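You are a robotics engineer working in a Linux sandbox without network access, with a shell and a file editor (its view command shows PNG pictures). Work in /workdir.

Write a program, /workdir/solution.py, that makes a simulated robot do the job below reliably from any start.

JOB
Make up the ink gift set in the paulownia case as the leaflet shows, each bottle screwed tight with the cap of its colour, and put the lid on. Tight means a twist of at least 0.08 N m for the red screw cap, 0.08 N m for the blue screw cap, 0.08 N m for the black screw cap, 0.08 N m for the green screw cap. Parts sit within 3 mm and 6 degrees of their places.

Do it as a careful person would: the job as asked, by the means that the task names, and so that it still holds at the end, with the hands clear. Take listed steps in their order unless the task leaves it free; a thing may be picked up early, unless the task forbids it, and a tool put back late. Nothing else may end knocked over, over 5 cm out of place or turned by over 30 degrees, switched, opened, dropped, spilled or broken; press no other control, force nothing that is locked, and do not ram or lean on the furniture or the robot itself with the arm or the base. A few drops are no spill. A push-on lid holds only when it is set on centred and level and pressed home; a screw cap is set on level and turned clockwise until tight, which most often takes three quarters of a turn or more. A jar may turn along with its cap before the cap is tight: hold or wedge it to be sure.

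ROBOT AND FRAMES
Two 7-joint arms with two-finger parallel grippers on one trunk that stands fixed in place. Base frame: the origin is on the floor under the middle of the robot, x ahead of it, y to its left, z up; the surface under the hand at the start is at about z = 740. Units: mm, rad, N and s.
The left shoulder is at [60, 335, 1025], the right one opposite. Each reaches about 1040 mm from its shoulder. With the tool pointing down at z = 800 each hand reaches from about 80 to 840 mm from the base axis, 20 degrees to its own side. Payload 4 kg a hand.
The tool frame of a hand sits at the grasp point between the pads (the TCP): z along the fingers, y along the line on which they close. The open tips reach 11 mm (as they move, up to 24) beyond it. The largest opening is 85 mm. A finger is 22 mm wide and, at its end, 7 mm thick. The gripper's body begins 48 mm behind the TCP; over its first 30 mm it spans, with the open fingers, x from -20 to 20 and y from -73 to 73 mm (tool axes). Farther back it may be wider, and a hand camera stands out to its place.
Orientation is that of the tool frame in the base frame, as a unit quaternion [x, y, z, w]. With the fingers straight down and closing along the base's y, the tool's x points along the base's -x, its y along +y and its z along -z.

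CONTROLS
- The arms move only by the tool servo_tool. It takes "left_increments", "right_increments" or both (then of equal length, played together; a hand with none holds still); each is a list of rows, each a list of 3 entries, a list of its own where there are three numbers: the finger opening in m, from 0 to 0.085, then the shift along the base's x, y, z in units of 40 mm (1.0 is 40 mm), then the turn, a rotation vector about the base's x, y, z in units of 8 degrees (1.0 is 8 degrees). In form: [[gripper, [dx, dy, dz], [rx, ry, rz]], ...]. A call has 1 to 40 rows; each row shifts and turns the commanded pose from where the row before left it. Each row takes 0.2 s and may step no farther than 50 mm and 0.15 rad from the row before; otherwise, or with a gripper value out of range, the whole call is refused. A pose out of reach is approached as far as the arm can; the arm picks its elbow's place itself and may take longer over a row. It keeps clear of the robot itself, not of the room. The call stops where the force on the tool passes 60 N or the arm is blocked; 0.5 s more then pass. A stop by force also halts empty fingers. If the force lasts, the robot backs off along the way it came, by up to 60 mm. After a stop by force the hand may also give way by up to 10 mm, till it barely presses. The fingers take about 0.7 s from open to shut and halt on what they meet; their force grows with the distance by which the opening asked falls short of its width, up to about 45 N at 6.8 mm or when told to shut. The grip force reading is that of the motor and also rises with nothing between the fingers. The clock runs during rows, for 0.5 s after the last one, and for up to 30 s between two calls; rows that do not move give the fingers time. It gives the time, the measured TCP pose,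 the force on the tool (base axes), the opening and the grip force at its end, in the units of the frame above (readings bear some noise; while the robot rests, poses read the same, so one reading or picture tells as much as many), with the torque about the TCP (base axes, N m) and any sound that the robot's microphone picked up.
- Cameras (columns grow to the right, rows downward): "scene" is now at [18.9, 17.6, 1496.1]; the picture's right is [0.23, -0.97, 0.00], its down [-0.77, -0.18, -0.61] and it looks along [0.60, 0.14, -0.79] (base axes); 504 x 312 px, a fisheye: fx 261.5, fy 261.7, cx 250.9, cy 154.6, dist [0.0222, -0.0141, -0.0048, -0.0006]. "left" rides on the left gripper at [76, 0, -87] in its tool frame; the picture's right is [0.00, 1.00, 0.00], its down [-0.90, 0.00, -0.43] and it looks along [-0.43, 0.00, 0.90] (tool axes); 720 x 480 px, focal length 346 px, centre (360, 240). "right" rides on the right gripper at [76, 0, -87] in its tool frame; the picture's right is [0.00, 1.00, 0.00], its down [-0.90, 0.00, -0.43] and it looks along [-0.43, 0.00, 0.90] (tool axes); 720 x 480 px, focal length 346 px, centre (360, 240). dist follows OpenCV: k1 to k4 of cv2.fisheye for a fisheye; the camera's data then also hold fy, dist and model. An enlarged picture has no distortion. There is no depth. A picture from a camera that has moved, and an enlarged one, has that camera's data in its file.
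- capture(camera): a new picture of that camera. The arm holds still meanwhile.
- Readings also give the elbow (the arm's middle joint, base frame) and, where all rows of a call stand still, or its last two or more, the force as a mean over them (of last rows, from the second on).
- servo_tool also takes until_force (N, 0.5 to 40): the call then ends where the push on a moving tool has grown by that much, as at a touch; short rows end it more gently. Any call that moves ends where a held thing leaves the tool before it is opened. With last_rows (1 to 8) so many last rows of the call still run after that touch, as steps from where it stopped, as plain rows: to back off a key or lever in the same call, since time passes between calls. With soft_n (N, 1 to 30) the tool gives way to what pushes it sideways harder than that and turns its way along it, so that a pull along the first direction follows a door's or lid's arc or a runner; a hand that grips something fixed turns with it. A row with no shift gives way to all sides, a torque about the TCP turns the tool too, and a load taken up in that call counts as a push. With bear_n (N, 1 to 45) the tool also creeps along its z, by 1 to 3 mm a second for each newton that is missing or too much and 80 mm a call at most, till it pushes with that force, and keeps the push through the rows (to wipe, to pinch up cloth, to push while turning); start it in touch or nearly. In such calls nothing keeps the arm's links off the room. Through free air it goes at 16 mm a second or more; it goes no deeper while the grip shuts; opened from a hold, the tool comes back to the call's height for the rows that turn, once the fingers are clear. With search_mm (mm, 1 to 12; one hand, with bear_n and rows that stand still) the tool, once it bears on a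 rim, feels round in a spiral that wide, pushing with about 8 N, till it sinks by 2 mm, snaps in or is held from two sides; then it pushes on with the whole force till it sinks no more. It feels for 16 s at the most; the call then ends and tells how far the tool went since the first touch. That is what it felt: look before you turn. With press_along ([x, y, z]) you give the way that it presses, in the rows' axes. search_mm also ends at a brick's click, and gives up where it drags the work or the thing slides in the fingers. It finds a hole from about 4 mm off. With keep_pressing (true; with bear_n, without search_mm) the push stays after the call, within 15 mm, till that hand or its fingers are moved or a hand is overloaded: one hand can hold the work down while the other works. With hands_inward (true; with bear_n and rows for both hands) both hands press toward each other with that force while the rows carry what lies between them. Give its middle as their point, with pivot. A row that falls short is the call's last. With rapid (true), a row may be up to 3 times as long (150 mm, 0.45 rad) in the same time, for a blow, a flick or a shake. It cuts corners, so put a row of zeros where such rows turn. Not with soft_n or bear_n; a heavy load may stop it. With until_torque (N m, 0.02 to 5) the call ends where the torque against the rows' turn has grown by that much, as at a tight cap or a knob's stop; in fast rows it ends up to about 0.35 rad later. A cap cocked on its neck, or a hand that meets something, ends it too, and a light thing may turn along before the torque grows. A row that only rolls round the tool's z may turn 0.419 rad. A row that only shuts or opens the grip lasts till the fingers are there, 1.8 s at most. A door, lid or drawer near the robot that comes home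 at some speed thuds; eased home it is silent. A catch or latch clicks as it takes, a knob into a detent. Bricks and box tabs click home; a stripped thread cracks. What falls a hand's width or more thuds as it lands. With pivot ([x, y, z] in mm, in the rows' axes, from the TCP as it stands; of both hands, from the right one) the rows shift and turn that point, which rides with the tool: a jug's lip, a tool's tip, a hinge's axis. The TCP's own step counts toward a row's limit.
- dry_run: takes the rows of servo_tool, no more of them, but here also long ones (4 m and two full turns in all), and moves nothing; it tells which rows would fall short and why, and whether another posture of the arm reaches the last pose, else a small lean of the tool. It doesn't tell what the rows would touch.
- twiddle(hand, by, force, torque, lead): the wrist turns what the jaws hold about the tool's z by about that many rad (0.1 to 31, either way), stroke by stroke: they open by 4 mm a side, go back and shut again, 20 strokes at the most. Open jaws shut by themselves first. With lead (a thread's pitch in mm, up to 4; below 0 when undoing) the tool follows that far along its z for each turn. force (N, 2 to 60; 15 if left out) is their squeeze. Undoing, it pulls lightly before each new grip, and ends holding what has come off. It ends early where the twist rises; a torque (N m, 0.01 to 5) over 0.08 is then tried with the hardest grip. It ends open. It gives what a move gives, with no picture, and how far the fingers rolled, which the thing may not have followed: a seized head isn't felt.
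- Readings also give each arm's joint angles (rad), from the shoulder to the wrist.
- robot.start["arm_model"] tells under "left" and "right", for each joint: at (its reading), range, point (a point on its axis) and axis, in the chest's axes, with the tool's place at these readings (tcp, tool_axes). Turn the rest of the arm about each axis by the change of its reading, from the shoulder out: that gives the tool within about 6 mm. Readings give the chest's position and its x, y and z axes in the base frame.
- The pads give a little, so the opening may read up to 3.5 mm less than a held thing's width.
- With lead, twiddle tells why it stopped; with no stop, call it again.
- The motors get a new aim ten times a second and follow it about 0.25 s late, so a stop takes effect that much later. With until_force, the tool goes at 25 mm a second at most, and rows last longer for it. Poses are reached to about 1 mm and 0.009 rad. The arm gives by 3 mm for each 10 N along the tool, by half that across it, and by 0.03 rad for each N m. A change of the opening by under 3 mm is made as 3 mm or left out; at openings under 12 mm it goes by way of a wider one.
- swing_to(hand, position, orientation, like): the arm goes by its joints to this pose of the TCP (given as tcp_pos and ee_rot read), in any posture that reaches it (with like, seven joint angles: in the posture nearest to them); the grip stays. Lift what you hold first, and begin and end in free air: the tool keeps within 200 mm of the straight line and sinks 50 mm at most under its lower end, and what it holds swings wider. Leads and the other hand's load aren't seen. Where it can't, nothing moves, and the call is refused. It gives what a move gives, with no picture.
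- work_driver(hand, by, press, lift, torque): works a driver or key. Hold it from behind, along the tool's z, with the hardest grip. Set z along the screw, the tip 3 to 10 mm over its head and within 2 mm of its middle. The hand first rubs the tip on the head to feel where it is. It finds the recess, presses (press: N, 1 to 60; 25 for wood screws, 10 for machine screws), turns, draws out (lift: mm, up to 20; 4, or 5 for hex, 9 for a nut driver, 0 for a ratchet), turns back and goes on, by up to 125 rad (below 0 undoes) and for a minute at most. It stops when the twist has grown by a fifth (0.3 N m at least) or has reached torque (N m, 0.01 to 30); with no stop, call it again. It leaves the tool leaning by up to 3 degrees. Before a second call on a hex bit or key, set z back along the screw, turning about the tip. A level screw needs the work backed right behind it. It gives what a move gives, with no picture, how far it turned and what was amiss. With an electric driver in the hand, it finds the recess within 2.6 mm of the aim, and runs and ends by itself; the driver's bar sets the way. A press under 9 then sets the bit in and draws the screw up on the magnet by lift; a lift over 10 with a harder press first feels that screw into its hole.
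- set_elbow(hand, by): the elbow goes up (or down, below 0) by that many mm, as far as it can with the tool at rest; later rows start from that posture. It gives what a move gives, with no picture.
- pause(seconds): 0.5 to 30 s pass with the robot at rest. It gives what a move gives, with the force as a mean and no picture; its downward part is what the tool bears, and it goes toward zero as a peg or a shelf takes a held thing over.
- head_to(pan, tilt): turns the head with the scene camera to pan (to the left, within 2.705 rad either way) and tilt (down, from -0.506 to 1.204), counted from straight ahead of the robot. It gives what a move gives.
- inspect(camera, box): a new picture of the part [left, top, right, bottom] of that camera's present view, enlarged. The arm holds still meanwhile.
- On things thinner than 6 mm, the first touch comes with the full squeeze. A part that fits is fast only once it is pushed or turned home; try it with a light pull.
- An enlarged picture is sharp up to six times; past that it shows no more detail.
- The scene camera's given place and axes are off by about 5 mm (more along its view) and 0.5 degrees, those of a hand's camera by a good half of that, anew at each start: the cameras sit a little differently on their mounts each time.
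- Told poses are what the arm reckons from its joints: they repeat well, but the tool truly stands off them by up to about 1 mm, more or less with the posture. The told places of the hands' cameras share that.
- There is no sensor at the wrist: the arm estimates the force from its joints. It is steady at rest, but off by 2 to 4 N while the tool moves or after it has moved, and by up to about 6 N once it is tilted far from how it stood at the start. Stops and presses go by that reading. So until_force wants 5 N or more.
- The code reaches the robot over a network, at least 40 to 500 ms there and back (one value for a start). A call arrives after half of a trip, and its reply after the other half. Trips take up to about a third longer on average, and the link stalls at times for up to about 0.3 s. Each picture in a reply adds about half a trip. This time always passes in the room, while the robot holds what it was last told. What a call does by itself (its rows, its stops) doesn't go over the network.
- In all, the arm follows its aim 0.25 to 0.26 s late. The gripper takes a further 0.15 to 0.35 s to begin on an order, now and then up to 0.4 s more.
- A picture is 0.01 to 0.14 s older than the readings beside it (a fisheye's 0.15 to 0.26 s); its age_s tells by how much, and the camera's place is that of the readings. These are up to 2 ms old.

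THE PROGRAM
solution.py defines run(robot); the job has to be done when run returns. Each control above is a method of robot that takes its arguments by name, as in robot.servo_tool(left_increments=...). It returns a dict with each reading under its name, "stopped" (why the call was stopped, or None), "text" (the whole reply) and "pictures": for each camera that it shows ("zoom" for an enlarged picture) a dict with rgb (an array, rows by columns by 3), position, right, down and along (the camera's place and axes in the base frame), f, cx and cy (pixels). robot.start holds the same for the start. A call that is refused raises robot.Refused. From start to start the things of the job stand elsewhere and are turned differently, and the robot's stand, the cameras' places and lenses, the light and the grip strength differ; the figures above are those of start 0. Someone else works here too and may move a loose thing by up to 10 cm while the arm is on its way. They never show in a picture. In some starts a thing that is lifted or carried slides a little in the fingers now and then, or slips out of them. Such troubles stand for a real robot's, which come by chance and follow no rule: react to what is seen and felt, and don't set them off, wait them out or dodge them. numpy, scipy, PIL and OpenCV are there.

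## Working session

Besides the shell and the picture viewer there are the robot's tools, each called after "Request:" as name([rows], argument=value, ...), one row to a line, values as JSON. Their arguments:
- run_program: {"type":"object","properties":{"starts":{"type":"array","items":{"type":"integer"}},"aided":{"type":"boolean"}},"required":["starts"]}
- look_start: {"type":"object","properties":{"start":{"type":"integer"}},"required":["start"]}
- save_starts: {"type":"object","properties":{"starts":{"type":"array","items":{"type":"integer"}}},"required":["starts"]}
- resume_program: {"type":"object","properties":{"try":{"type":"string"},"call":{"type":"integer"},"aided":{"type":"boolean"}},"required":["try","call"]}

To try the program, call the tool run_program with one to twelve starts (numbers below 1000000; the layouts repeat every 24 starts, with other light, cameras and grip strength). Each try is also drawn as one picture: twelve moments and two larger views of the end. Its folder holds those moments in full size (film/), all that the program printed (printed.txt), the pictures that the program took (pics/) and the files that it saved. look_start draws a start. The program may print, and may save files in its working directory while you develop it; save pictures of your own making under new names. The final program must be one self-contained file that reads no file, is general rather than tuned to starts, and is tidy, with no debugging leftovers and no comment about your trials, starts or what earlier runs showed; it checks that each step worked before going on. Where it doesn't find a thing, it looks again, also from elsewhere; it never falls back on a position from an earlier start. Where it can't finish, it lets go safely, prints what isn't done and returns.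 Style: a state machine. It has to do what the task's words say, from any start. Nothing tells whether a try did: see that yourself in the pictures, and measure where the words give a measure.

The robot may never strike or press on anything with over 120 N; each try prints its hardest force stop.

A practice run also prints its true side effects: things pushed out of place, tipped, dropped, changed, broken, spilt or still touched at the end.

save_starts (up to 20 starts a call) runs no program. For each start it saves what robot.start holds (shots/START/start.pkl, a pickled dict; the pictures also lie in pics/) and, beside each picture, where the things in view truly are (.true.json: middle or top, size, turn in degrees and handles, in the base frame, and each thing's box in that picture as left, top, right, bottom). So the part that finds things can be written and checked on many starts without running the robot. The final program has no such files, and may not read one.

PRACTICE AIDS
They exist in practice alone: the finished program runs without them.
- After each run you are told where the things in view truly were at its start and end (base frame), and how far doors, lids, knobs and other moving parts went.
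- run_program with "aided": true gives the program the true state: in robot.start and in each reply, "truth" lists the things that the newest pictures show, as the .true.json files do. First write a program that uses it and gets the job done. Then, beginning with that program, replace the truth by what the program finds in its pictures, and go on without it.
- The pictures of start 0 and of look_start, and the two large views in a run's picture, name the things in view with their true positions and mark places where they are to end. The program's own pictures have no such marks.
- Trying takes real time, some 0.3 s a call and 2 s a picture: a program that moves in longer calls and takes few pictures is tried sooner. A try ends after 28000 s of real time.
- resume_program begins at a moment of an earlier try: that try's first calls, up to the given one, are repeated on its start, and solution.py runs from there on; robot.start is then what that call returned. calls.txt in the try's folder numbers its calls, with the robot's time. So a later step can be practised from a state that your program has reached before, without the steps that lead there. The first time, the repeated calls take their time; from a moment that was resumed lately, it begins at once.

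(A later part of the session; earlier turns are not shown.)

```bash
cd /workdir; cat src/50_hand.py src/60_plan.py
```

```text
# ---------------------------------------------------------------- the arms

DOWN = frame(rotvec=(0, np.pi, 0))
WRIST = np.array([0.0, 0.0, -309.4])
UPPER_ARM, FOREARM, REACH = 420.8, 314.4, 722.0
ELBOW_PLAY = 0.35
STROKE = 346 * DEG
PARK = np.array([340.0, 480.0, 1040.0])
ROW_SHIFT, ROW_TURN, CALL_ROWS = 44.0, 0.14, 40


def pointing_down(position, yaw):
    """A tool pose with the fingers down; at yaw 0 the camera is on the robot's side."""
    return upright(*position, yaw) @ DOWN


def heading(tool):
    return yaw_of(tool @ DOWN)


def lean_of(tool):
    """The rotation vector that leans the tool out of the vertical."""
    return rotvec_of(tool @ inverse(pointing_down((0, 0, 0), heading(tool))))


def between(start, end, share):
    pose = frame(rotvec=share * rotvec_of(end @ inverse(start))) @ start
    pose[:3, 3] = start[:3, 3] + share * (end[:3, 3] - start[:3, 3])
    return pose


def paced(poses, pace, turn=ROW_TURN):
    """One pose for each row along a path, starting and ending gently."""
    costs = [max(norm(b[:3, 3] - a[:3, 3]) / pace, norm(rotvec_of(b @ inverse(a))) / turn, 1e-6)
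             for a, b in zip(poses, poses[1:])]
    marks = np.r_[0, np.cumsum(costs)]
    ease = 0.35 if pace > 12 else 1.0
    for count in itertools.count(1):
        rank = np.minimum(np.arange(count), np.arange(count)[::-1])
        steps = np.minimum(1.0, ease * (rank + 1))
        if steps.sum() >= marks[-1]:
            break
    spots = np.interp(np.cumsum(steps) / steps.sum() * marks[-1], marks, np.arange(len(poses)))
    legs = np.minimum(spots.astype(int), len(poses) - 2)
    return [between(poses[leg], poses[leg + 1], spot - leg) for leg, spot in zip(legs, spots)]


class Slip(Exception):
    """What the hand held has left the fingers."""


class Blocked(Exception):
    """A move through what should be free air was stopped."""


class CaseMoved(Exception):
    """The case isn't where it was."""


class Hand:
    """One arm with its gripper and camera."""

    def __init__(self, robot, name):
        self.robot, self.name = robot, name
        self.side = 1 if name == "left" else -1
        self.shoulder = np.array([60.0, 335.0 * self.side, 1025.0])
        self.camera_error = np.eye(4)
        self.read(robot.start)
        self.aim, self.grip, self.width = self.pose.copy(), 85.0, 0.0
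        self.loaded = self.parked = False
        self.other = None

    def read(self, reply):
        turn = Rotation.from_quat(reply[self.name + "_ee_rot"]).as_rotvec()
        self.pose = frame(reply[self.name + "_tcp_pos"], turn)
        self.force = np.array(reply[self.name + "_ft_force"])
        self.torque = np.array(reply[self.name + "_wrist_torque"])
        self.opening = reply[self.name + "_opening"]
        self.joints = reply[self.name + "_joint angles"]
        self.elbow = np.array(reply[self.name + "_elbow"])

    def solids(self):
        """The hand, the forearm and the upper arm as (shape, pose)."""
        solids = [(hand_shape(self.opening), self.pose)]
        for end in (carry(self.pose, WRIST), self.shoulder):
            turn = Rotation.align_vectors([end - self.elbow], [UP])[0].as_rotvec()
            solids.append((Shape().cylinder(65, (-60, norm(end - self.elbow) + 50)), frame(self.elbow, turn)))
        return solids

    def overreach(self, tool):
        """By how much the wrist would lie beyond the stretched arm."""
        return norm(carry(tool, WRIST) - self.shoulder) - REACH

    def inward(self, point):
        return unit((self.shoulder - point) * (1, 1, 0))

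    def pulled_in(self, tool):
        """The pose, moved toward the shoulder as far as the reach demands."""
        for _ in range(4):
            tool = shifted(tool, self.inward(carry(tool, WRIST)) * max(0.0, self.overreach(tool)))
        return tool

    def bearing(self, tool):
        away = -self.inward(carry(tool, WRIST))
        return np.arctan2(away[1], away[0])

    def posture(self, tool):
        """The joint angles that reach the pose with the elbow on top."""
        away, bearing = carry(tool, WRIST) - self.shoulder, self.bearing(tool)
        elbow = np.arccos(min(1.0, (away @ away - UPPER_ARM ** 2 - FOREARM ** 2) / (2 * UPPER_ARM * FOREARM)))
        lean = np.arccos(unit(away)[2]) - np.angle(UPPER_ARM + FOREARM * np.exp(1j * elbow))
        forearm = upright(0, 0, 0, bearing) @ frame(rotvec=(0, lean + elbow, 0))
        roll, bend, spin = Rotation.from_rotvec(rotvec_of(inverse(forearm) @ tool @ HALF_TURN)).as_euler("ZYZ")
        return np.array([-self.side * bearing, lean, 0, elbow, self.side * roll, bend, self.side * spin])

    def wound_heading(self, tool, last_joint):
        """The tool's heading, counted on from the side that the wrist is wound to."""
        expected = self.bearing(tool) + self.side * (np.pi - last_joint)
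        return expected + wrap(heading(tool) - expected)

    def wound_back(self, tool):
        """The heading from which the hand can turn clockwise the farthest, as seen from above."""
        return self.bearing(tool) + self.side * np.pi + STROKE / 2

    def room_clockwise(self):
        return self.wound_heading(self.aim, self.joints[6]) - self.wound_back(self.aim) + STROKE

    def take_in(self, reply):
        """Reads the reply to a move. Tells whether the move ran to its end."""
        stopped = reply["stopped"] or "stopped in row" in reply["text"]
        for hand in (self, self.other):
            hand.read(reply)
            if stopped:
                hand.aim = hand.pose.copy()
        if self.loaded and ("left the tool" in reply["text"] or self.opening < self.grip + 1.2):
            self.loaded = False
            raise Slip
        return not stopped

    def play(self, poses, **options):
        """Runs through the poses, a row for each. Tells whether all rows were run."""
        for first in range(0, len(poses), CALL_ROWS):
            rows = []
            for pose in poses[first:first + CALL_ROWS]:
                shift = np.round(pose[:3, 3] - self.aim[:3, 3], 1)
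                turn = rotvec_of(pose @ inverse(self.aim))
                rows.append([self.grip / 1000, (shift / 40).tolist(), (turn / (8 * DEG)).tolist()])
                self.aim = frame(self.aim[:3, 3] + shift, rotvec_of(pose))
            reply = self.robot.servo_tool(**{self.name + "_increments": rows}, **options)
            trace("play", self, len(rows), options, reply)
            if not self.take_in(reply):
                return False
        return True

    def swing(self, goal, last_joint=None):
        """Goes to the goal by the joints, and ends with the elbow on top."""
        like = self.posture(goal)
        if last_joint is not None:
            like[6] = np.clip(last_joint + wrap(like[6] - last_joint), -STROKE / 2, STROKE / 2)
        reply = self.robot.swing_to(hand=self.name, position=goal[:3, 3].tolist(), like=like.tolist(),
                                    orientation=Rotation.from_rotvec(rotvec_of(goal)).as_quat().tolist())
        trace("swing", self, reply)
        self.aim, self.parked = goal, False
        if not self.take_in(reply):
            raise Blocked

    def move(self, *poses, pace=ROW_SHIFT, rest=0, **options):
        path = paced([self.aim, *poses], pace)
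        return self.play(path + path[-1:] * rest, **options)

    def move_exactly(self, goal, pace=12):
        """Moves through free air and corrects what is left of the error."""
        self.move(goal, pace=pace, rest=2)
        for _ in range(2):
            shift, turn = self.pose[:3, 3] - goal[:3, 3], rotvec_of(self.pose @ inverse(goal))
            shift, turn = shift * (np.abs(shift) > 0.7), turn * (np.abs(turn) > 0.35 * DEG)
            if shift.any() or turn.any():
                self.aim = shifted(turned(goal, turn, goal[:3, 3]), shift)
                self.move(goal, pace=pace, rest=2)

    def make_up_error(self):
        """Lets the next move make up for how far the tool is sideways off its aim."""
        self.aim = shifted(self.pose, (self.aim[2, 3] - self.pose[2, 3]) * UP)

    def look(self):
        hiders = [(gripper_shape(self.opening), self.pose), *self.other.solids()[:0 if self.other.parked else 1]]
        return View(self.robot.capture(camera=self.name)["pictures"][self.name], self.camera_error, hiders)

    def close_on(self, width):
        """Shuts the fingers. Tells whether they hold a thing of that width."""
        self.width, self.grip = width, max(0.0, width - 7)
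        self.play([self.aim])
        self.loaded = -3.5 < self.opening - width < 2.5
        return self.loaded

    def let_go(self, opening, retreat=25):
        self.grip, self.loaded = min(opening, 85.0), False
        self.play([self.aim])
        self.move(self.aim @ frame((0, 0, -retreat)), pace=12)

    def route(self, goal, height):
        """Up to the height, across with the wrist kept within its range, and down to the goal."""
        yaws = self.wound_heading(self.aim, self.joints[6]), self.wound_heading(goal, self.posture(goal)[6])
        ends = [np.r_[pose[:2, 3], max(height, pose[2, 3])] for pose in (self.aim, goal)]
        leans = lean_of(self.aim), lean_of(goal)
        poses = []
        for share in np.linspace(0, 1, 25):
            place, yaw, lean = (a + share * (b - a) for a, b in (ends, yaws, leans))
            poses.append(self.pulled_in(turned(pointing_down(place, yaw), lean, place)))
        return [*poses, goal]

    def follow(self, route, pace=ROW_SHIFT):
        """Runs a route in legs. The elbow wanders as the wrist turns, and is brought back on top."""
        self.parked = False
        winding = np.ptp(np.unwrap([heading(pose) - self.bearing(pose) for pose in route]))
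        for leg in np.array_split(route[:-1], 1 + int(winding / (95 * DEG))):
            if not self.move(*leg, pace=pace):
                raise Blocked
            if abs(self.joints[2]) > ELBOW_PLAY:
                with contextlib.suppress(self.robot.Refused):
                    self.swing(self.pulled_in(shifted(self.aim, 50 * self.joints[2] ** 2 * UP)), self.joints[6])
        if not self.move(*route[-2:], pace=pace, rest=1):
            raise Blocked

    def park(self):
        if not self.parked:
            goal = pointing_down(PARK * (1, self.side, 1), self.side * 90 * DEG)
            self.follow(self.route(goal, TABLE + 150))
            self.parked = True


class Head:
    """The head with the scene camera."""

    EYE = np.array([20.0, 0.0, 1495.0])
    FOCAL, CENTRE = 261.0, np.array([252, 156])

    def __init__(self, robot, hands):
        self.robot, self.hands = robot, hands
        self.camera_error = np.eye(4)

    def look(self, point, span):
        """An enlarged picture that is about `span` wide at the point."""
        away = point - self.EYE
        self.robot.head_to(pan=float(np.arctan2(away[1], away[0])),
                           tilt=float(min(np.arctan2(-away[2], norm(away[:2])), 1.2)))
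        half = int(np.clip(self.FOCAL * np.arctan(span / 2 / norm(away)), 42, 150))
        box = np.r_[self.CENTRE - half, self.CENTRE + half].tolist()
        picture = self.robot.inspect(camera="scene", box=box)["pictures"]["zoom"]
        return View(picture, self.camera_error, [solid for hand in self.hands for solid in hand.solids()])


# ---------------------------------------------------------------- planning

CARRY_HEIGHT = TABLE + 72
MEETING_HEIGHT = TABLE + 170
PINCH = 6.0
FINGER_ROOM = 16.0
FALLEN = 35 * DEG
LEANS = sorted(grid(spread(24, 3), spread(14, 1)) * DEG, key=lambda lean: norm(lean * (1, 4)))


@dataclasses.dataclass
class Grasp:
    hand: Hand
    tool: np.ndarray      # the tool as the fingers close
    hold: np.ndarray      # the thing in the tool frame once it is lifted
    width: float          # between the pads
    depth: float          # how far the thing reaches in between the fingers
    direct: bool = False  # whether the thing can go into the case without a new grip


def clearance(shape, pose, things):
    """The gap between a shape and the nearest of the things."""
    points = np.vstack([carry(thing.pose, np.vstack([thing.shape.points, thing.shape.hull()]))
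                        for thing in things] + [np.zeros((0, 3))])
    return shape.distance(carry(inverse(pose), points)).min(initial=100)


def leaned_into_reach(hand, tool, about):
    """The pose, leaned about a point toward the shoulder until the arm reaches it."""
    axis = np.cross(UP, hand.inward(about))
    for degrees in range(0, 42, 2):
        pose = turned(tool, axis * degrees * DEG, about)
        if hand.overreach(pose) <= 0:
            break
    return hand.pulled_in(pose)


def viewpoint(hand, point, yaw, height=175.0):
    """A tool pose from which the camera sees the point clear of the fingers."""
    tool = pointing_down((*point[:2], TABLE + height), yaw) @ frame((20, 0, 0))
    return leaned_into_reach(hand, tool, point)


def usual_grip(kind, spot, yaw, pitch=0.0, roll=0.0):
    """The tool in the frame of a thing as it takes it from above, and the thing in the tool once lifted."""
    pinch = pointing_down((spot, 0, kind.tips + PINCH + 11 * (abs(pitch) + abs(roll))), yaw)
    pitched = frame(rotvec=(0, pitch, 0)) @ frame((0, 0, PINCH - finger_reach(kind.width)))
    return pinch @ frame(rotvec=(roll, 0, 0)) @ pitched, inverse(pinch @ pitched)


def usual_places(kind):
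    return itertools.product(kind.spots, np.arange(0, 360, 180 if kind.sides == 2 else 15) * DEG)


def reaches_place(hand, thing, hold, case):
    return hand.overreach(shifted(case @ thing.place, (thing.kind.entry + 8) * UP) @ inverse(hold)) <= 0


def grasps_at(hand, thing, spot, yaw, case):
    """The grasp with the least lean that the hand reaches; for a long thing also one that reaches its place."""
    kind, grasps = thing.kind, []
    for pitch, roll in LEANS:
        tool, hold = usual_grip(kind, spot, yaw, pitch, roll)
        short_by = hand.overreach(shifted(thing.pose @ tool, 20 * UP))
        if short_by > 130 and not (pitch or roll):
            break
        if short_by > 0:
            continue
        reaches = reaches_place(hand, thing, hold, case)
        if reaches or not grasps:
            steady = kind.width < 15 or bool(grasps) or not (pitch or roll)
            grasps.append(Grasp(hand, thing.pose @ tool, hold, kind.width, kind.depth(), reaches and steady))
        if reaches or kind not in (LONG_DIVIDER, BED, PEN, LID):
            break
    return grasps


def grasps_across(hand, thing):
    """Grasps from above at the waist of a thing that has fallen over."""
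    hull, waist = thing.shape.hull(), carry(thing.pose, thing.kind.waist)
    height = waist[2] - carry(thing.pose, hull)[:, 2].min()
    yaws = np.arange(0, 360, 90 if thing.kind.sides else 10) * DEG
    axes = [*np.c_[np.cos(yaws), np.sin(yaws), 0 * yaws], *([UP, -UP] if thing.kind.sides == 2 else [])]
    for axis, pitch in itertools.product(axes, spread(24, 6) * DEG):
        width, across = np.ptp(hull @ axis), thing.pose[:3, :3] @ axis
        if width > 60 or abs(across[2]) > np.sin(FALLEN):
            continue
        across[2] *= abs(across[2]) > 0.15
        turn = axes_from(across, -UP) @ frame(rotvec=(0, pitch, 0))
        bite = min(PINCH, height - 1 - np.abs(turn[2, :2]) @ (11, width / 2 + 15))
        tool = frame(waist) @ turn @ frame((0, 0, bite - finger_reach(width)))
        if bite > -2 and hand.overreach(shifted(tool, 20 * UP)) <= 0:
            hold = inverse(tool) @ thing.pose
            squaring = np.cross(hold[:3, :3] @ axis, (0, 1, 0))
            yield Grasp(hand, tool, turned(hold, squaring, carry(hold, thing.kind.waist)), width, bite + min(height, 30))


def plan_grasp(scene, hands, thing):
    """The grasp that keeps clear of the neighbours, leans least and needs no second grip."""
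    kind = thing.kind
    if tilt_of(thing.pose) > FALLEN:
        neighbours = scene.others(thing)
        grasps = [grasp for hand in hands for grasp in grasps_across(hand, thing)]
    else:
        neighbours = scene.others(thing, scene.rest if kind is PEN else None, scene.rack if kind in DIVIDERS else None)
        grasps = [grasp for hand in hands for spot, yaw in usual_places(kind)
                  for grasp in grasps_at(hand, thing, spot, yaw, scene.case.pose)]

    def cost(grasp):
        roll, pitch, _ = lean_of(grasp.tool) @ grasp.tool[:3, :3] / DEG
        last_joint = grasp.hand.posture(grasp.tool)[6]
        return (max(0.0, 12 - clearance(hand_shape(grasp.width + FINGER_ROOM), grasp.tool, neighbours)) ** 2 / 8
                + abs(pitch) / 4 + abs(roll) + (0 if grasp.direct else 30 if kind.width < 10 else 7)
                + grasp.hand.overreach(grasp.tool) / 100
                + abs(last_joint - (0 if kind.sides == 2 else 2.4)) / 10 + (abs(last_joint) > 2.9))

    return min(grasps, key=cost, default=None)


def plan_handover(scene, giver, thing, held):
    """Where one hand offers a thing that it holds anyhow, and how the other takes it in the usual grip."""
    kind, taker, giving = thing.kind, giver.other, inverse(held)
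    in_the_way, shape = hand_shape(giver.opening + 8).filling(8), hand_shape(kind.width + FINGER_ROOM)
    meeting = np.r_[free_spot(scene, thing, np.eye(4))[:2, 3].clip((420, -60), (500, 60)), MEETING_HEIGHT]
    ways_up = (np.eye(4), UPSIDE_DOWN) if kind in DIVIDERS else (np.eye(4),)
    plans = []
    for (spot, yaw), way_up, shallower in itertools.product(usual_places(kind), ways_up, (0, 4, 8)):
        hold = frame((0, 0, shallower)) @ usual_grip(kind, spot, yaw)[1]
        taking = way_up @ inverse(hold)
        gap = shape.distance(carry(inverse(taking) @ giving, in_the_way)).min()
        if gap > 1.8:
            both_hands = giving[:3] + taking[:3]
            level = axes_from(giver.side * (taking - giving)[:3, 2], 0.05 * giving[:3, 0] - both_hands[:, 2])
            pose = frame(meeting) @ inverse(level)
            direct = kind in DIVIDERS and not shallower and reaches_place(taker, thing, hold, scene.case.pose)
            plans.append((min(gap, 8) - shallower, pose @ giving, Grasp(taker, pose @ taking, hold, kind.width, kind.depth(), direct)))
    return max(plans, key=lambda plan: plan[0] - abs(taker.posture(plan[2].tool)[6]) / 10, default=[None] * 3)[1:]


def free_spot(scene, thing, turn):
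    """A pose on the bare table, within easy reach of both hands, to set a thing down turned so."""
    turn = frame(rotvec=rotvec_of(turn))
    level = TABLE - carry(turn, thing.shape.hull())[:, 2].min()
    poses = [shifted(turn, place) for place in grid(range(290, 480, 20), spread(200, 20), [level])]
    return max(poses, key=lambda pose: min(clearance(thing.shape, pose, scene.others(thing)), 50)
               - norm(pose[:2, 3] - (430, 0)) / 20)


def bent_routes(scene, hand, route, thing, hold):
    """Yields the route bent sideways, the best first: short, and over bare table in case a held thing falls."""
    *poses, goal = route
    share = np.linspace(0, 1, len(poses))
    bends = grid(*[spread(300, 100)] * 4).reshape(-1, 2, 2)
    shifts = 3 * np.c_[share * (1 - share) ** 2, share ** 2 * (1 - share)] @ bends
    paths = np.array(poses)[:, :2, 3] + shifts
    risks = 5.0 * ((paths[..., 0] < 300) | (np.abs(paths[..., 1]) > 540) | (norm(paths - hand.shoulder[:2]) > 710))
    if hold is not None:
        length, width, _ = np.ptp(thing.shape.hull(), axis=0)
        spine = grid(spread(max(length - width, 0) / 2, 50), [0], [0])
        under = np.array([carry(pose @ hold, spine)[:, :2] for pose in poses]) + shifts[:, :, None]
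        clutter = np.vstack([carry(other.pose, other.shape.filling(15)) for other in scene.others(thing)])
        gaps = cKDTree(clutter[:, :2]).query(under, distance_upper_bound=100)[0].min(2) - width / 2
        risks += np.clip(1 - gaps / 30, 0, 1)
    costs = (norm(np.diff(paths, axis=1)) * (1 + 2.5 * (risks[:, 1:] + risks[:, :-1]))).sum(1)
    costs += norm(bends).sum(1) / 20
    for nearer in (-600, 200, 400, 600):
        best = np.where(bends[:, :, 0].sum(1) <= -nearer, costs, np.inf).argmin()
        yield [hand.pulled_in(shifted(pose, (*shift, 0))) for pose, shift in zip(poses, shifts[best])] + [goal]
```

```bash
cd /workdir; sed -n 1,330p src/70_job.py
```

```text
# ---------------------------------------------------------------- the job

State = enum.Enum("State", "SURVEY CALIBRATE CHOOSE FIND GRASP STAGE PRESENT ALIGN INSERT RELEASE CHECK PRESS "
                           "SCREW BRACE REGRIP UNSCREW SEARCH SWEEP EXAMINE HAND_OVER FIND_CASE FINISH DONE")
PATIENCE = 10    # how often a state may come up for one part
HOVER = 10.0     # gap under a part that waits over its place
LEAD = 3.0       # of the bottles' thread, for each turn
TWIST = 0.28     # N m at which a cap counts as tight, well above both the need and the noise
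SEATED = 2.5     # how high a part may stand and be taken as home
PECKS = ((0, 0), (0, 0), (1, 0), (-1, 0), (0, 1), (0, -1))
PEN_ON_REST = frame((9, 0, 13))
SLIDES = (  # by how much better it has to fit that a part has slid in the fingers, and how far
    (0.0, slack((0.8, 1, 0.7), (0.3, 0.3, 2))),
    (0.06, slack((6, 1, 6), (0.3, 5, 6))),
    (0.12, slack((10, 1, 10), (0.3, 25, 10))),
)


class Job:
    """The state machine. Each state is a method that returns the next state."""

    def __init__(self, robot):
        self.robot = robot
        self.hands = left, right = Hand(robot, "left"), Hand(robot, "right")
        left.other, right.other = right, left
        self.head = Head(robot, self.hands)
        self.scene = Scene()
        self.visits = collections.Counter()
        self.hand = None    # the working hand
        self.holder = None  # the other one while it holds the case down; else it is parked
        self.part = None    # the part whose turn it is
        self.hold = None    # its pose in the tool frame while it is held
        self.target = None  # its place in the case, as the working hand reckons it
        self.tight = 0      # in how many grips running a cap has been felt tight

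    def run(self, state=State.SURVEY):
        while state is not State.DONE:
            self.visits[state] += 1
            trace("state", self, state)
            if self.visits[state] > PATIENCE:
                print(f"Giving up: {state.name} keeps failing.")
                state = State.DONE if state is State.FINISH else State.FINISH
                continue
            try:
                state = getattr(self, state.name.lower())()
            except Slip:
                trace("note", "SLIP", self.hand.pose @ self.hold)
                self.part.pose, self.hold = self.hand.pose @ self.hold, None
                state = State.EXAMINE
            except CaseMoved:
                state = State.FIND_CASE
            except (Blocked, self.robot.Refused) as trouble:
                print(f"{state.name} was interrupted: {trouble!r}")
                trace("note", "INTERRUPTED", repr(trouble))
        missing = [part.name for part in self.scene.parts if not part.packed]
        print("Not done: " + ", ".join(missing) if missing else "The gift set is made up.")

    # ------------------------------------------------------------ states: getting to know the scene

    def survey(self):
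        """Clears the head's view and finds the case."""
        self.use(None)
        view = self.head.look(np.array([570, 0, TABLE]), 720)
        for table_map in itertools.chain([TableMap(view)], self.tour()):
            if self.scene.locate(self.scene.case, [table_map]):
                self.scene.orient(self.scene.case, [table_map.view])
                return State.CALIBRATE
        return State.FINISH

    def calibrate(self):
        """Finds how the three cameras sit, from their views of the case; then maps the table."""
        case = self.scene.case
        for hand in self.hands[::-1]:
            self.use(hand)
            views = []
            for yaw in np.arange(4) * 90 * DEG * hand.side:
                self.travel(viewpoint(hand, case.position, yaw, 150))
                views.append(hand.look())
            error, pose, share = calibrate(views, case.pose)
            trace("note", "calibrated", error, pose, share)
            if share < 0.85:
                return State.SURVEY
            hand.camera_error, case.pose = error, pose
        self.use(None)
        view = self.head.look(case.position, 330)
        seen, share = fit(case.shape, case.pose, [view], slack((22, 22, 8), (0.5, 0.5, 1.5)))
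        trace("note", "head", share)
        if share < 0.75:
            return State.SURVEY
        self.head.camera_error = inverse(view.told) @ case.pose @ inverse(seen) @ view.pose
        self.scene.survey(self.overview())
        return State.CHOOSE

    def choose(self):
        """Takes up the next part of the leaflet."""
        self.visits.clear()
        self.tight = 0
        self.part = next((part for part in self.scene.parts if not part.packed), None)
        return State.FIND if self.part else State.FINISH

    def find(self):
        """Measures the part from above with the nearer hand's camera."""
        scene, part, stand = self.scene, self.part, self.stand()
        if stand.pose is None:
            return State.SEARCH
        hand = self.use_nearer(stand.position)
        yaw = hand.bearing(pointing_down(stand.position, 0)) + hand.side * 0.3
        if stand.kind.sides == 2:
            yaw += wrap(yaw_of(stand.pose) + np.pi / 2 - yaw, np.pi)
        self.travel(viewpoint(hand, stand.position, yaw), grip=85)
        view = hand.look()
        if part.kind in DIVIDERS:
            found = scene.refine(part, view, level_slack(8, 3))
        else:
            found = scene.locate(stand, [TableMap(view)])
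        if not found:
            return State.SEARCH
        self.tell_ends([view])
        if part.kind is PEN:
            part.pose = max((stand.pose @ turn @ PEN_ON_REST for turn in (np.eye(4), HALF_TURN)),
                            key=lambda pose: glint_fit(view, pose, slack((1, 1, 0), 0.6))[1])
        return State.GRASP

    # ------------------------------------------------------------ states: packing a part

    def grasp(self):
        grasp = plan_grasp(self.scene, self.hands, self.part)
        if grasp is None:
            return State.SEARCH
        trace("note", "grasp", grasp.hand.name, grasp.tool[:3, 3], heading(grasp.tool) / DEG,
              lean_of(grasp.tool) @ grasp.tool[:3, :3] / DEG, grasp.direct)
        hand = self.use(grasp.hand)
        if not self.take(grasp):
            return State.EXAMINE if self.visits[State.EXAMINE] else State.SEARCH
        hand.move(shifted(hand.aim, 20 * UP), pace=8)
        if tilt_of(DOWN @ self.hold) > FALLEN:
            return State.HAND_OVER
        return State.PRESENT if grasp.direct else State.STAGE

    def stage(self):
        """Sets the part down where it can be gripped better."""
        self.set_down()
        return State.FIND

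    def present(self):
        """Holds the part over the case with its front to the head's camera, and measures the grip."""
        part, hand = self.part, self.hand
        self.target = self.scene.case.pose @ part.place
        if part.kind in (SHORT_DIVIDER, BOTTLE, CAP, CUP):
            turn = np.pi - heading(self.tool_at(0))
            if part.kind.sides:
                turn -= wrap(turn, 2 * np.pi / part.kind.sides)
            self.hold = self.hold @ upright(0, 0, 0, -turn)
        if part.kind is SHORT_DIVIDER:
            self.target = shifted(self.target, (-120, 0, 20)) @ upright(0, 0, 0, -hand.side * 115 * DEG)
        tried = []
        for _ in range(part.kind.sides or 1):
            self.travel(self.tool_at(part.kind.entry + 2 * HOVER))
            view = self.sight(SLIDES)
            evidence = front_evidence(view, part.kind, hand.pose @ self.hold)
            trace("note", "front", float(evidence))
            if evidence > 0:
                return State.ALIGN
            tried.append((evidence, self.hold))
            self.hold = self.hold @ upright(0, 0, 0, 2 * np.pi / part.kind.sides)
        self.hold = max(tried, key=lambda trial: trial[0])[1]
        return State.ALIGN

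    def align(self):
        """Measures once more from just over the place. A cap that has tipped is gripped anew."""
        part, hand = self.part, self.hand
        goal = self.tool_at(part.kind.entry + HOVER)
        if part.kind is CAP and norm(lean_of(goal)) > 1.5 * DEG:
            return State.STAGE
        if abs(wrap(heading(goal) - heading(hand.aim))) > 0.5:
            self.travel(goal)
        else:
            hand.move(goal, pace=12, rest=2)
        self.sight(SLIDES[:1 if part.kind is SHORT_DIVIDER else 2])
        return State.INSERT

    def insert(self):
        kind, hand = self.part.kind, self.hand
        if self.enter():
            if kind is CAP:
                return State.SCREW
            hand.move(self.tool_at(kind.drop or -3), pace=6, until_force=15)
            trace("where", "down")
            if kind is LID or kind.drop + SEATED < self.height() < kind.entry - 15:
                self.bear(28)
                trace("where", "pushed")
                self.bear(0)
            if self.height() < kind.drop + 4:
                return State.RELEASE
        hand.move(shifted(hand.pose, (kind.entry + HOVER - self.height()) * UP), pace=4)
        return State.STAGE if kind.width > 10 and self.visits[State.INSERT] % 2 == 0 else State.PRESENT

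    def release(self):
        self.let_go(8)
        return State.CHECK

    def check(self):
        """Looks whether the part sits in its place."""
        part, hand, scene = self.part, self.hand, self.scene
        self.target = scene.case.pose @ part.place
        self.travel(viewpoint(hand, self.target[:3, 3], np.pi, 150), grip=85)
        views = self.views()
        if part.kind is LID:
            return State.PRESS if scene.refine(part, views[0], slack(4, 2), self.target) else State.SEARCH
        self.anchor(views, [(part.shape, self.target)])
        if part.kind is PEN:
            pose, merit = glint_fit(views[0], self.target, slack((6, 3, 0), 3))
            trace("note", "pen", inverse(self.target) @ pose, merit)
            return self.pack() if merit > 0.15 else State.SEARCH
        others = scene.solids(part)
        _, seated_share = fit(part.shape, self.target, views, slack(1.2, 1.5), others=others)
        trace("seated", views, part, self.target, _, seated_share, others)
        pose, share = fit(part.shape, shifted(self.target, 9 * UP), views,
                          slack((1.2, 1.2, 12), (1, 4, 1.5)), others=others)
        trace("seated", views, part, self.target, pose, share, others)
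        raised = pose[2, 3] - self.target[2, 3]
        if part.kind is CAP:
            part.pose = shifted(self.target, max(raised, -1) * UP)
            if self.tight < 2:
                return State.REGRIP if self.holder else State.BRACE
        if seated_share > 0.6 and (raised < SEATED or share < seated_share + 0.07):
            return self.pack()
        return State.PRESS if self.visits[State.PRESS] < 3 else State.SEARCH

    def press(self):
        """Presses the part home with the finger tips, and feels how high it then stands."""
        part, hand = self.part, self.hand
        grip, gaps = 30 if part.kind is CUP else 0, []
        height = part.shape.hull()[:, 2].max() + finger_reach(grip)
        for spot in {LONG_DIVIDER: (0, -100, 100), BED: (-22, 100, -100)}.get(part.kind, (0,)):
            top = pointing_down(carry(self.target, (spot, 0, height)), np.pi)
            self.travel(shifted(top, 35 * UP), grip)
            hand.move(shifted(top, -22 * UP), pace=5, until_force=35)
            gaps.append(hand.pose[2, 3] - top[2, 3])
            hand.move(shifted(top, 35 * UP), pace=12)
        trace("note", "pressed", gaps)
        if max(np.abs(gaps[-2:])) < SEATED:
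            return self.pack()
        return State.UNSCREW if part.kind is CAP else State.CHECK

    def pack(self):
        self.scene.pack(self.part)
        return State.CHOOSE

    # ------------------------------------------------------------ states: the caps

    def screw(self):
        """Turns the cap as far as the wrist goes, pressing it down lightly.

        It is tight once the twist stops the hand twice running, or the pads slide down on it.
        """
        hand, signs = self.hand, 0
        self.bear(7)
        axis = (hand.aim @ self.hold)[:2, 3]
        while signs < 2 and hand.room_clockwise() > 0.3:
            depth = hand.pose[2, 3] - hand.aim[2, 3]
            if depth < 5:
                hand.move(shifted(hand.aim, np.r_[axis - (hand.aim @ self.hold)[:2, 3], depth - 7]), pace=4, rest=2)
            level = hand.pose[2, 3]
            free = hand.play(self.helix(min(0.6, hand.room_clockwise() - 0.1)), until_torque=TWIST)
            slid = level - hand.pose[2, 3] > 1.3
            signs = 2 if slid else 0 if free else signs + 1
            trace("turn", free, level - hand.pose[2, 3], hand, signs)
        self.tight = self.tight + 1 if signs == 2 else 0
        self.bear(0)
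        return State.RELEASE

    def brace(self):
        """One hand, leaning out of the other's way, holds the case down by a far corner."""
        worker = self.hands[int(self.part.place[0, 3] > 0)] if self.part.place[0, 3] else self.hand
        holder = worker.other
        corner = self.scene.case.pose @ upright(-118 * holder.side, 44, RIM, (1 - holder.side) * np.pi / 2)
        tool = corner @ DOWN @ frame(rotvec=(0, -35 * DEG, 0)) @ frame((-11, 0, -finger_reach(0)))
        self.hand, holder.grip = worker, 0.0
        holder.follow(holder.route(shifted(tool, 25 * UP), TABLE + 130))
        holder.move_exactly(shifted(tool, 5 * UP))
        holder.move(shifted(tool, -6 * UP + holder.inward(tool[:3, 3])), pace=4)
        holder.play([holder.aim] * 5, bear_n=14, press_along=[0, 0, -1], keep_pressing=True)
        trace("note", "braced", holder.pose[:3, 3] - tool[:3, 3], holder.force)
        self.holder = holder
        if abs(holder.pose[2, 3] - tool[2, 3]) > 5:
            self.use(worker)
        return State.CHECK

    def regrip(self):
        """Winds the wrist back and takes the cap anew."""
        yaw = np.pi if self.tight else self.hand.wound_back(pointing_down(self.part.position, 0))
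        return State.SCREW if self.take_cap(yaw) else State.CHECK

    def unscrew(self):
        """Takes off a cap that has jammed before it was down."""
        hand = self.hand
        if not self.take_cap(hand.wound_back(pointing_down(self.part.position, 0)) - 340 * DEG):
            return State.CHECK
        hand.play(self.helix(-330 * DEG))
        hand.move(shifted(hand.aim, 25 * UP), pace=5)
        self.tight = 0
        self.use(hand)
        return State.STAGE

    # ------------------------------------------------------------ states: mishaps and the end

    def search(self):
        """Looks for the part all over the table with the head: on its foot, or lying anyhow."""
        self.use(None)
        maps = self.overview()
        standing = self.stand() in self.scene.survey(maps)
        if not (standing and self.visits[State.SEARCH] % 2) and self.scene.spot(self.stand(), maps):
            return State.EXAMINE
        return State.FIND if standing else State.SWEEP

    def sweep(self):
        """Looks for the part all over the table with the hands' cameras."""
        for table_map in self.tour():
            if self.scene.spot(self.stand(), [table_map]) and (state := self.examine()) is not State.SEARCH:
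                return state
        return State.SEARCH if self.visits[State.SWEEP] < 2 else State.FINISH

    def examine(self):
        """Looks from several sides at where the part is thought to be, to see how it lies."""
        part, spot = self.part, self.part.position
        hand, views = self.use_nearer(spot), []
        for winding in (4.6, 2.5, 0.4):
            yaw = hand.bearing(pointing_down(spot, 0)) + hand.side * winding
            self.travel(viewpoint(hand, spot, yaw), grip=85)
```

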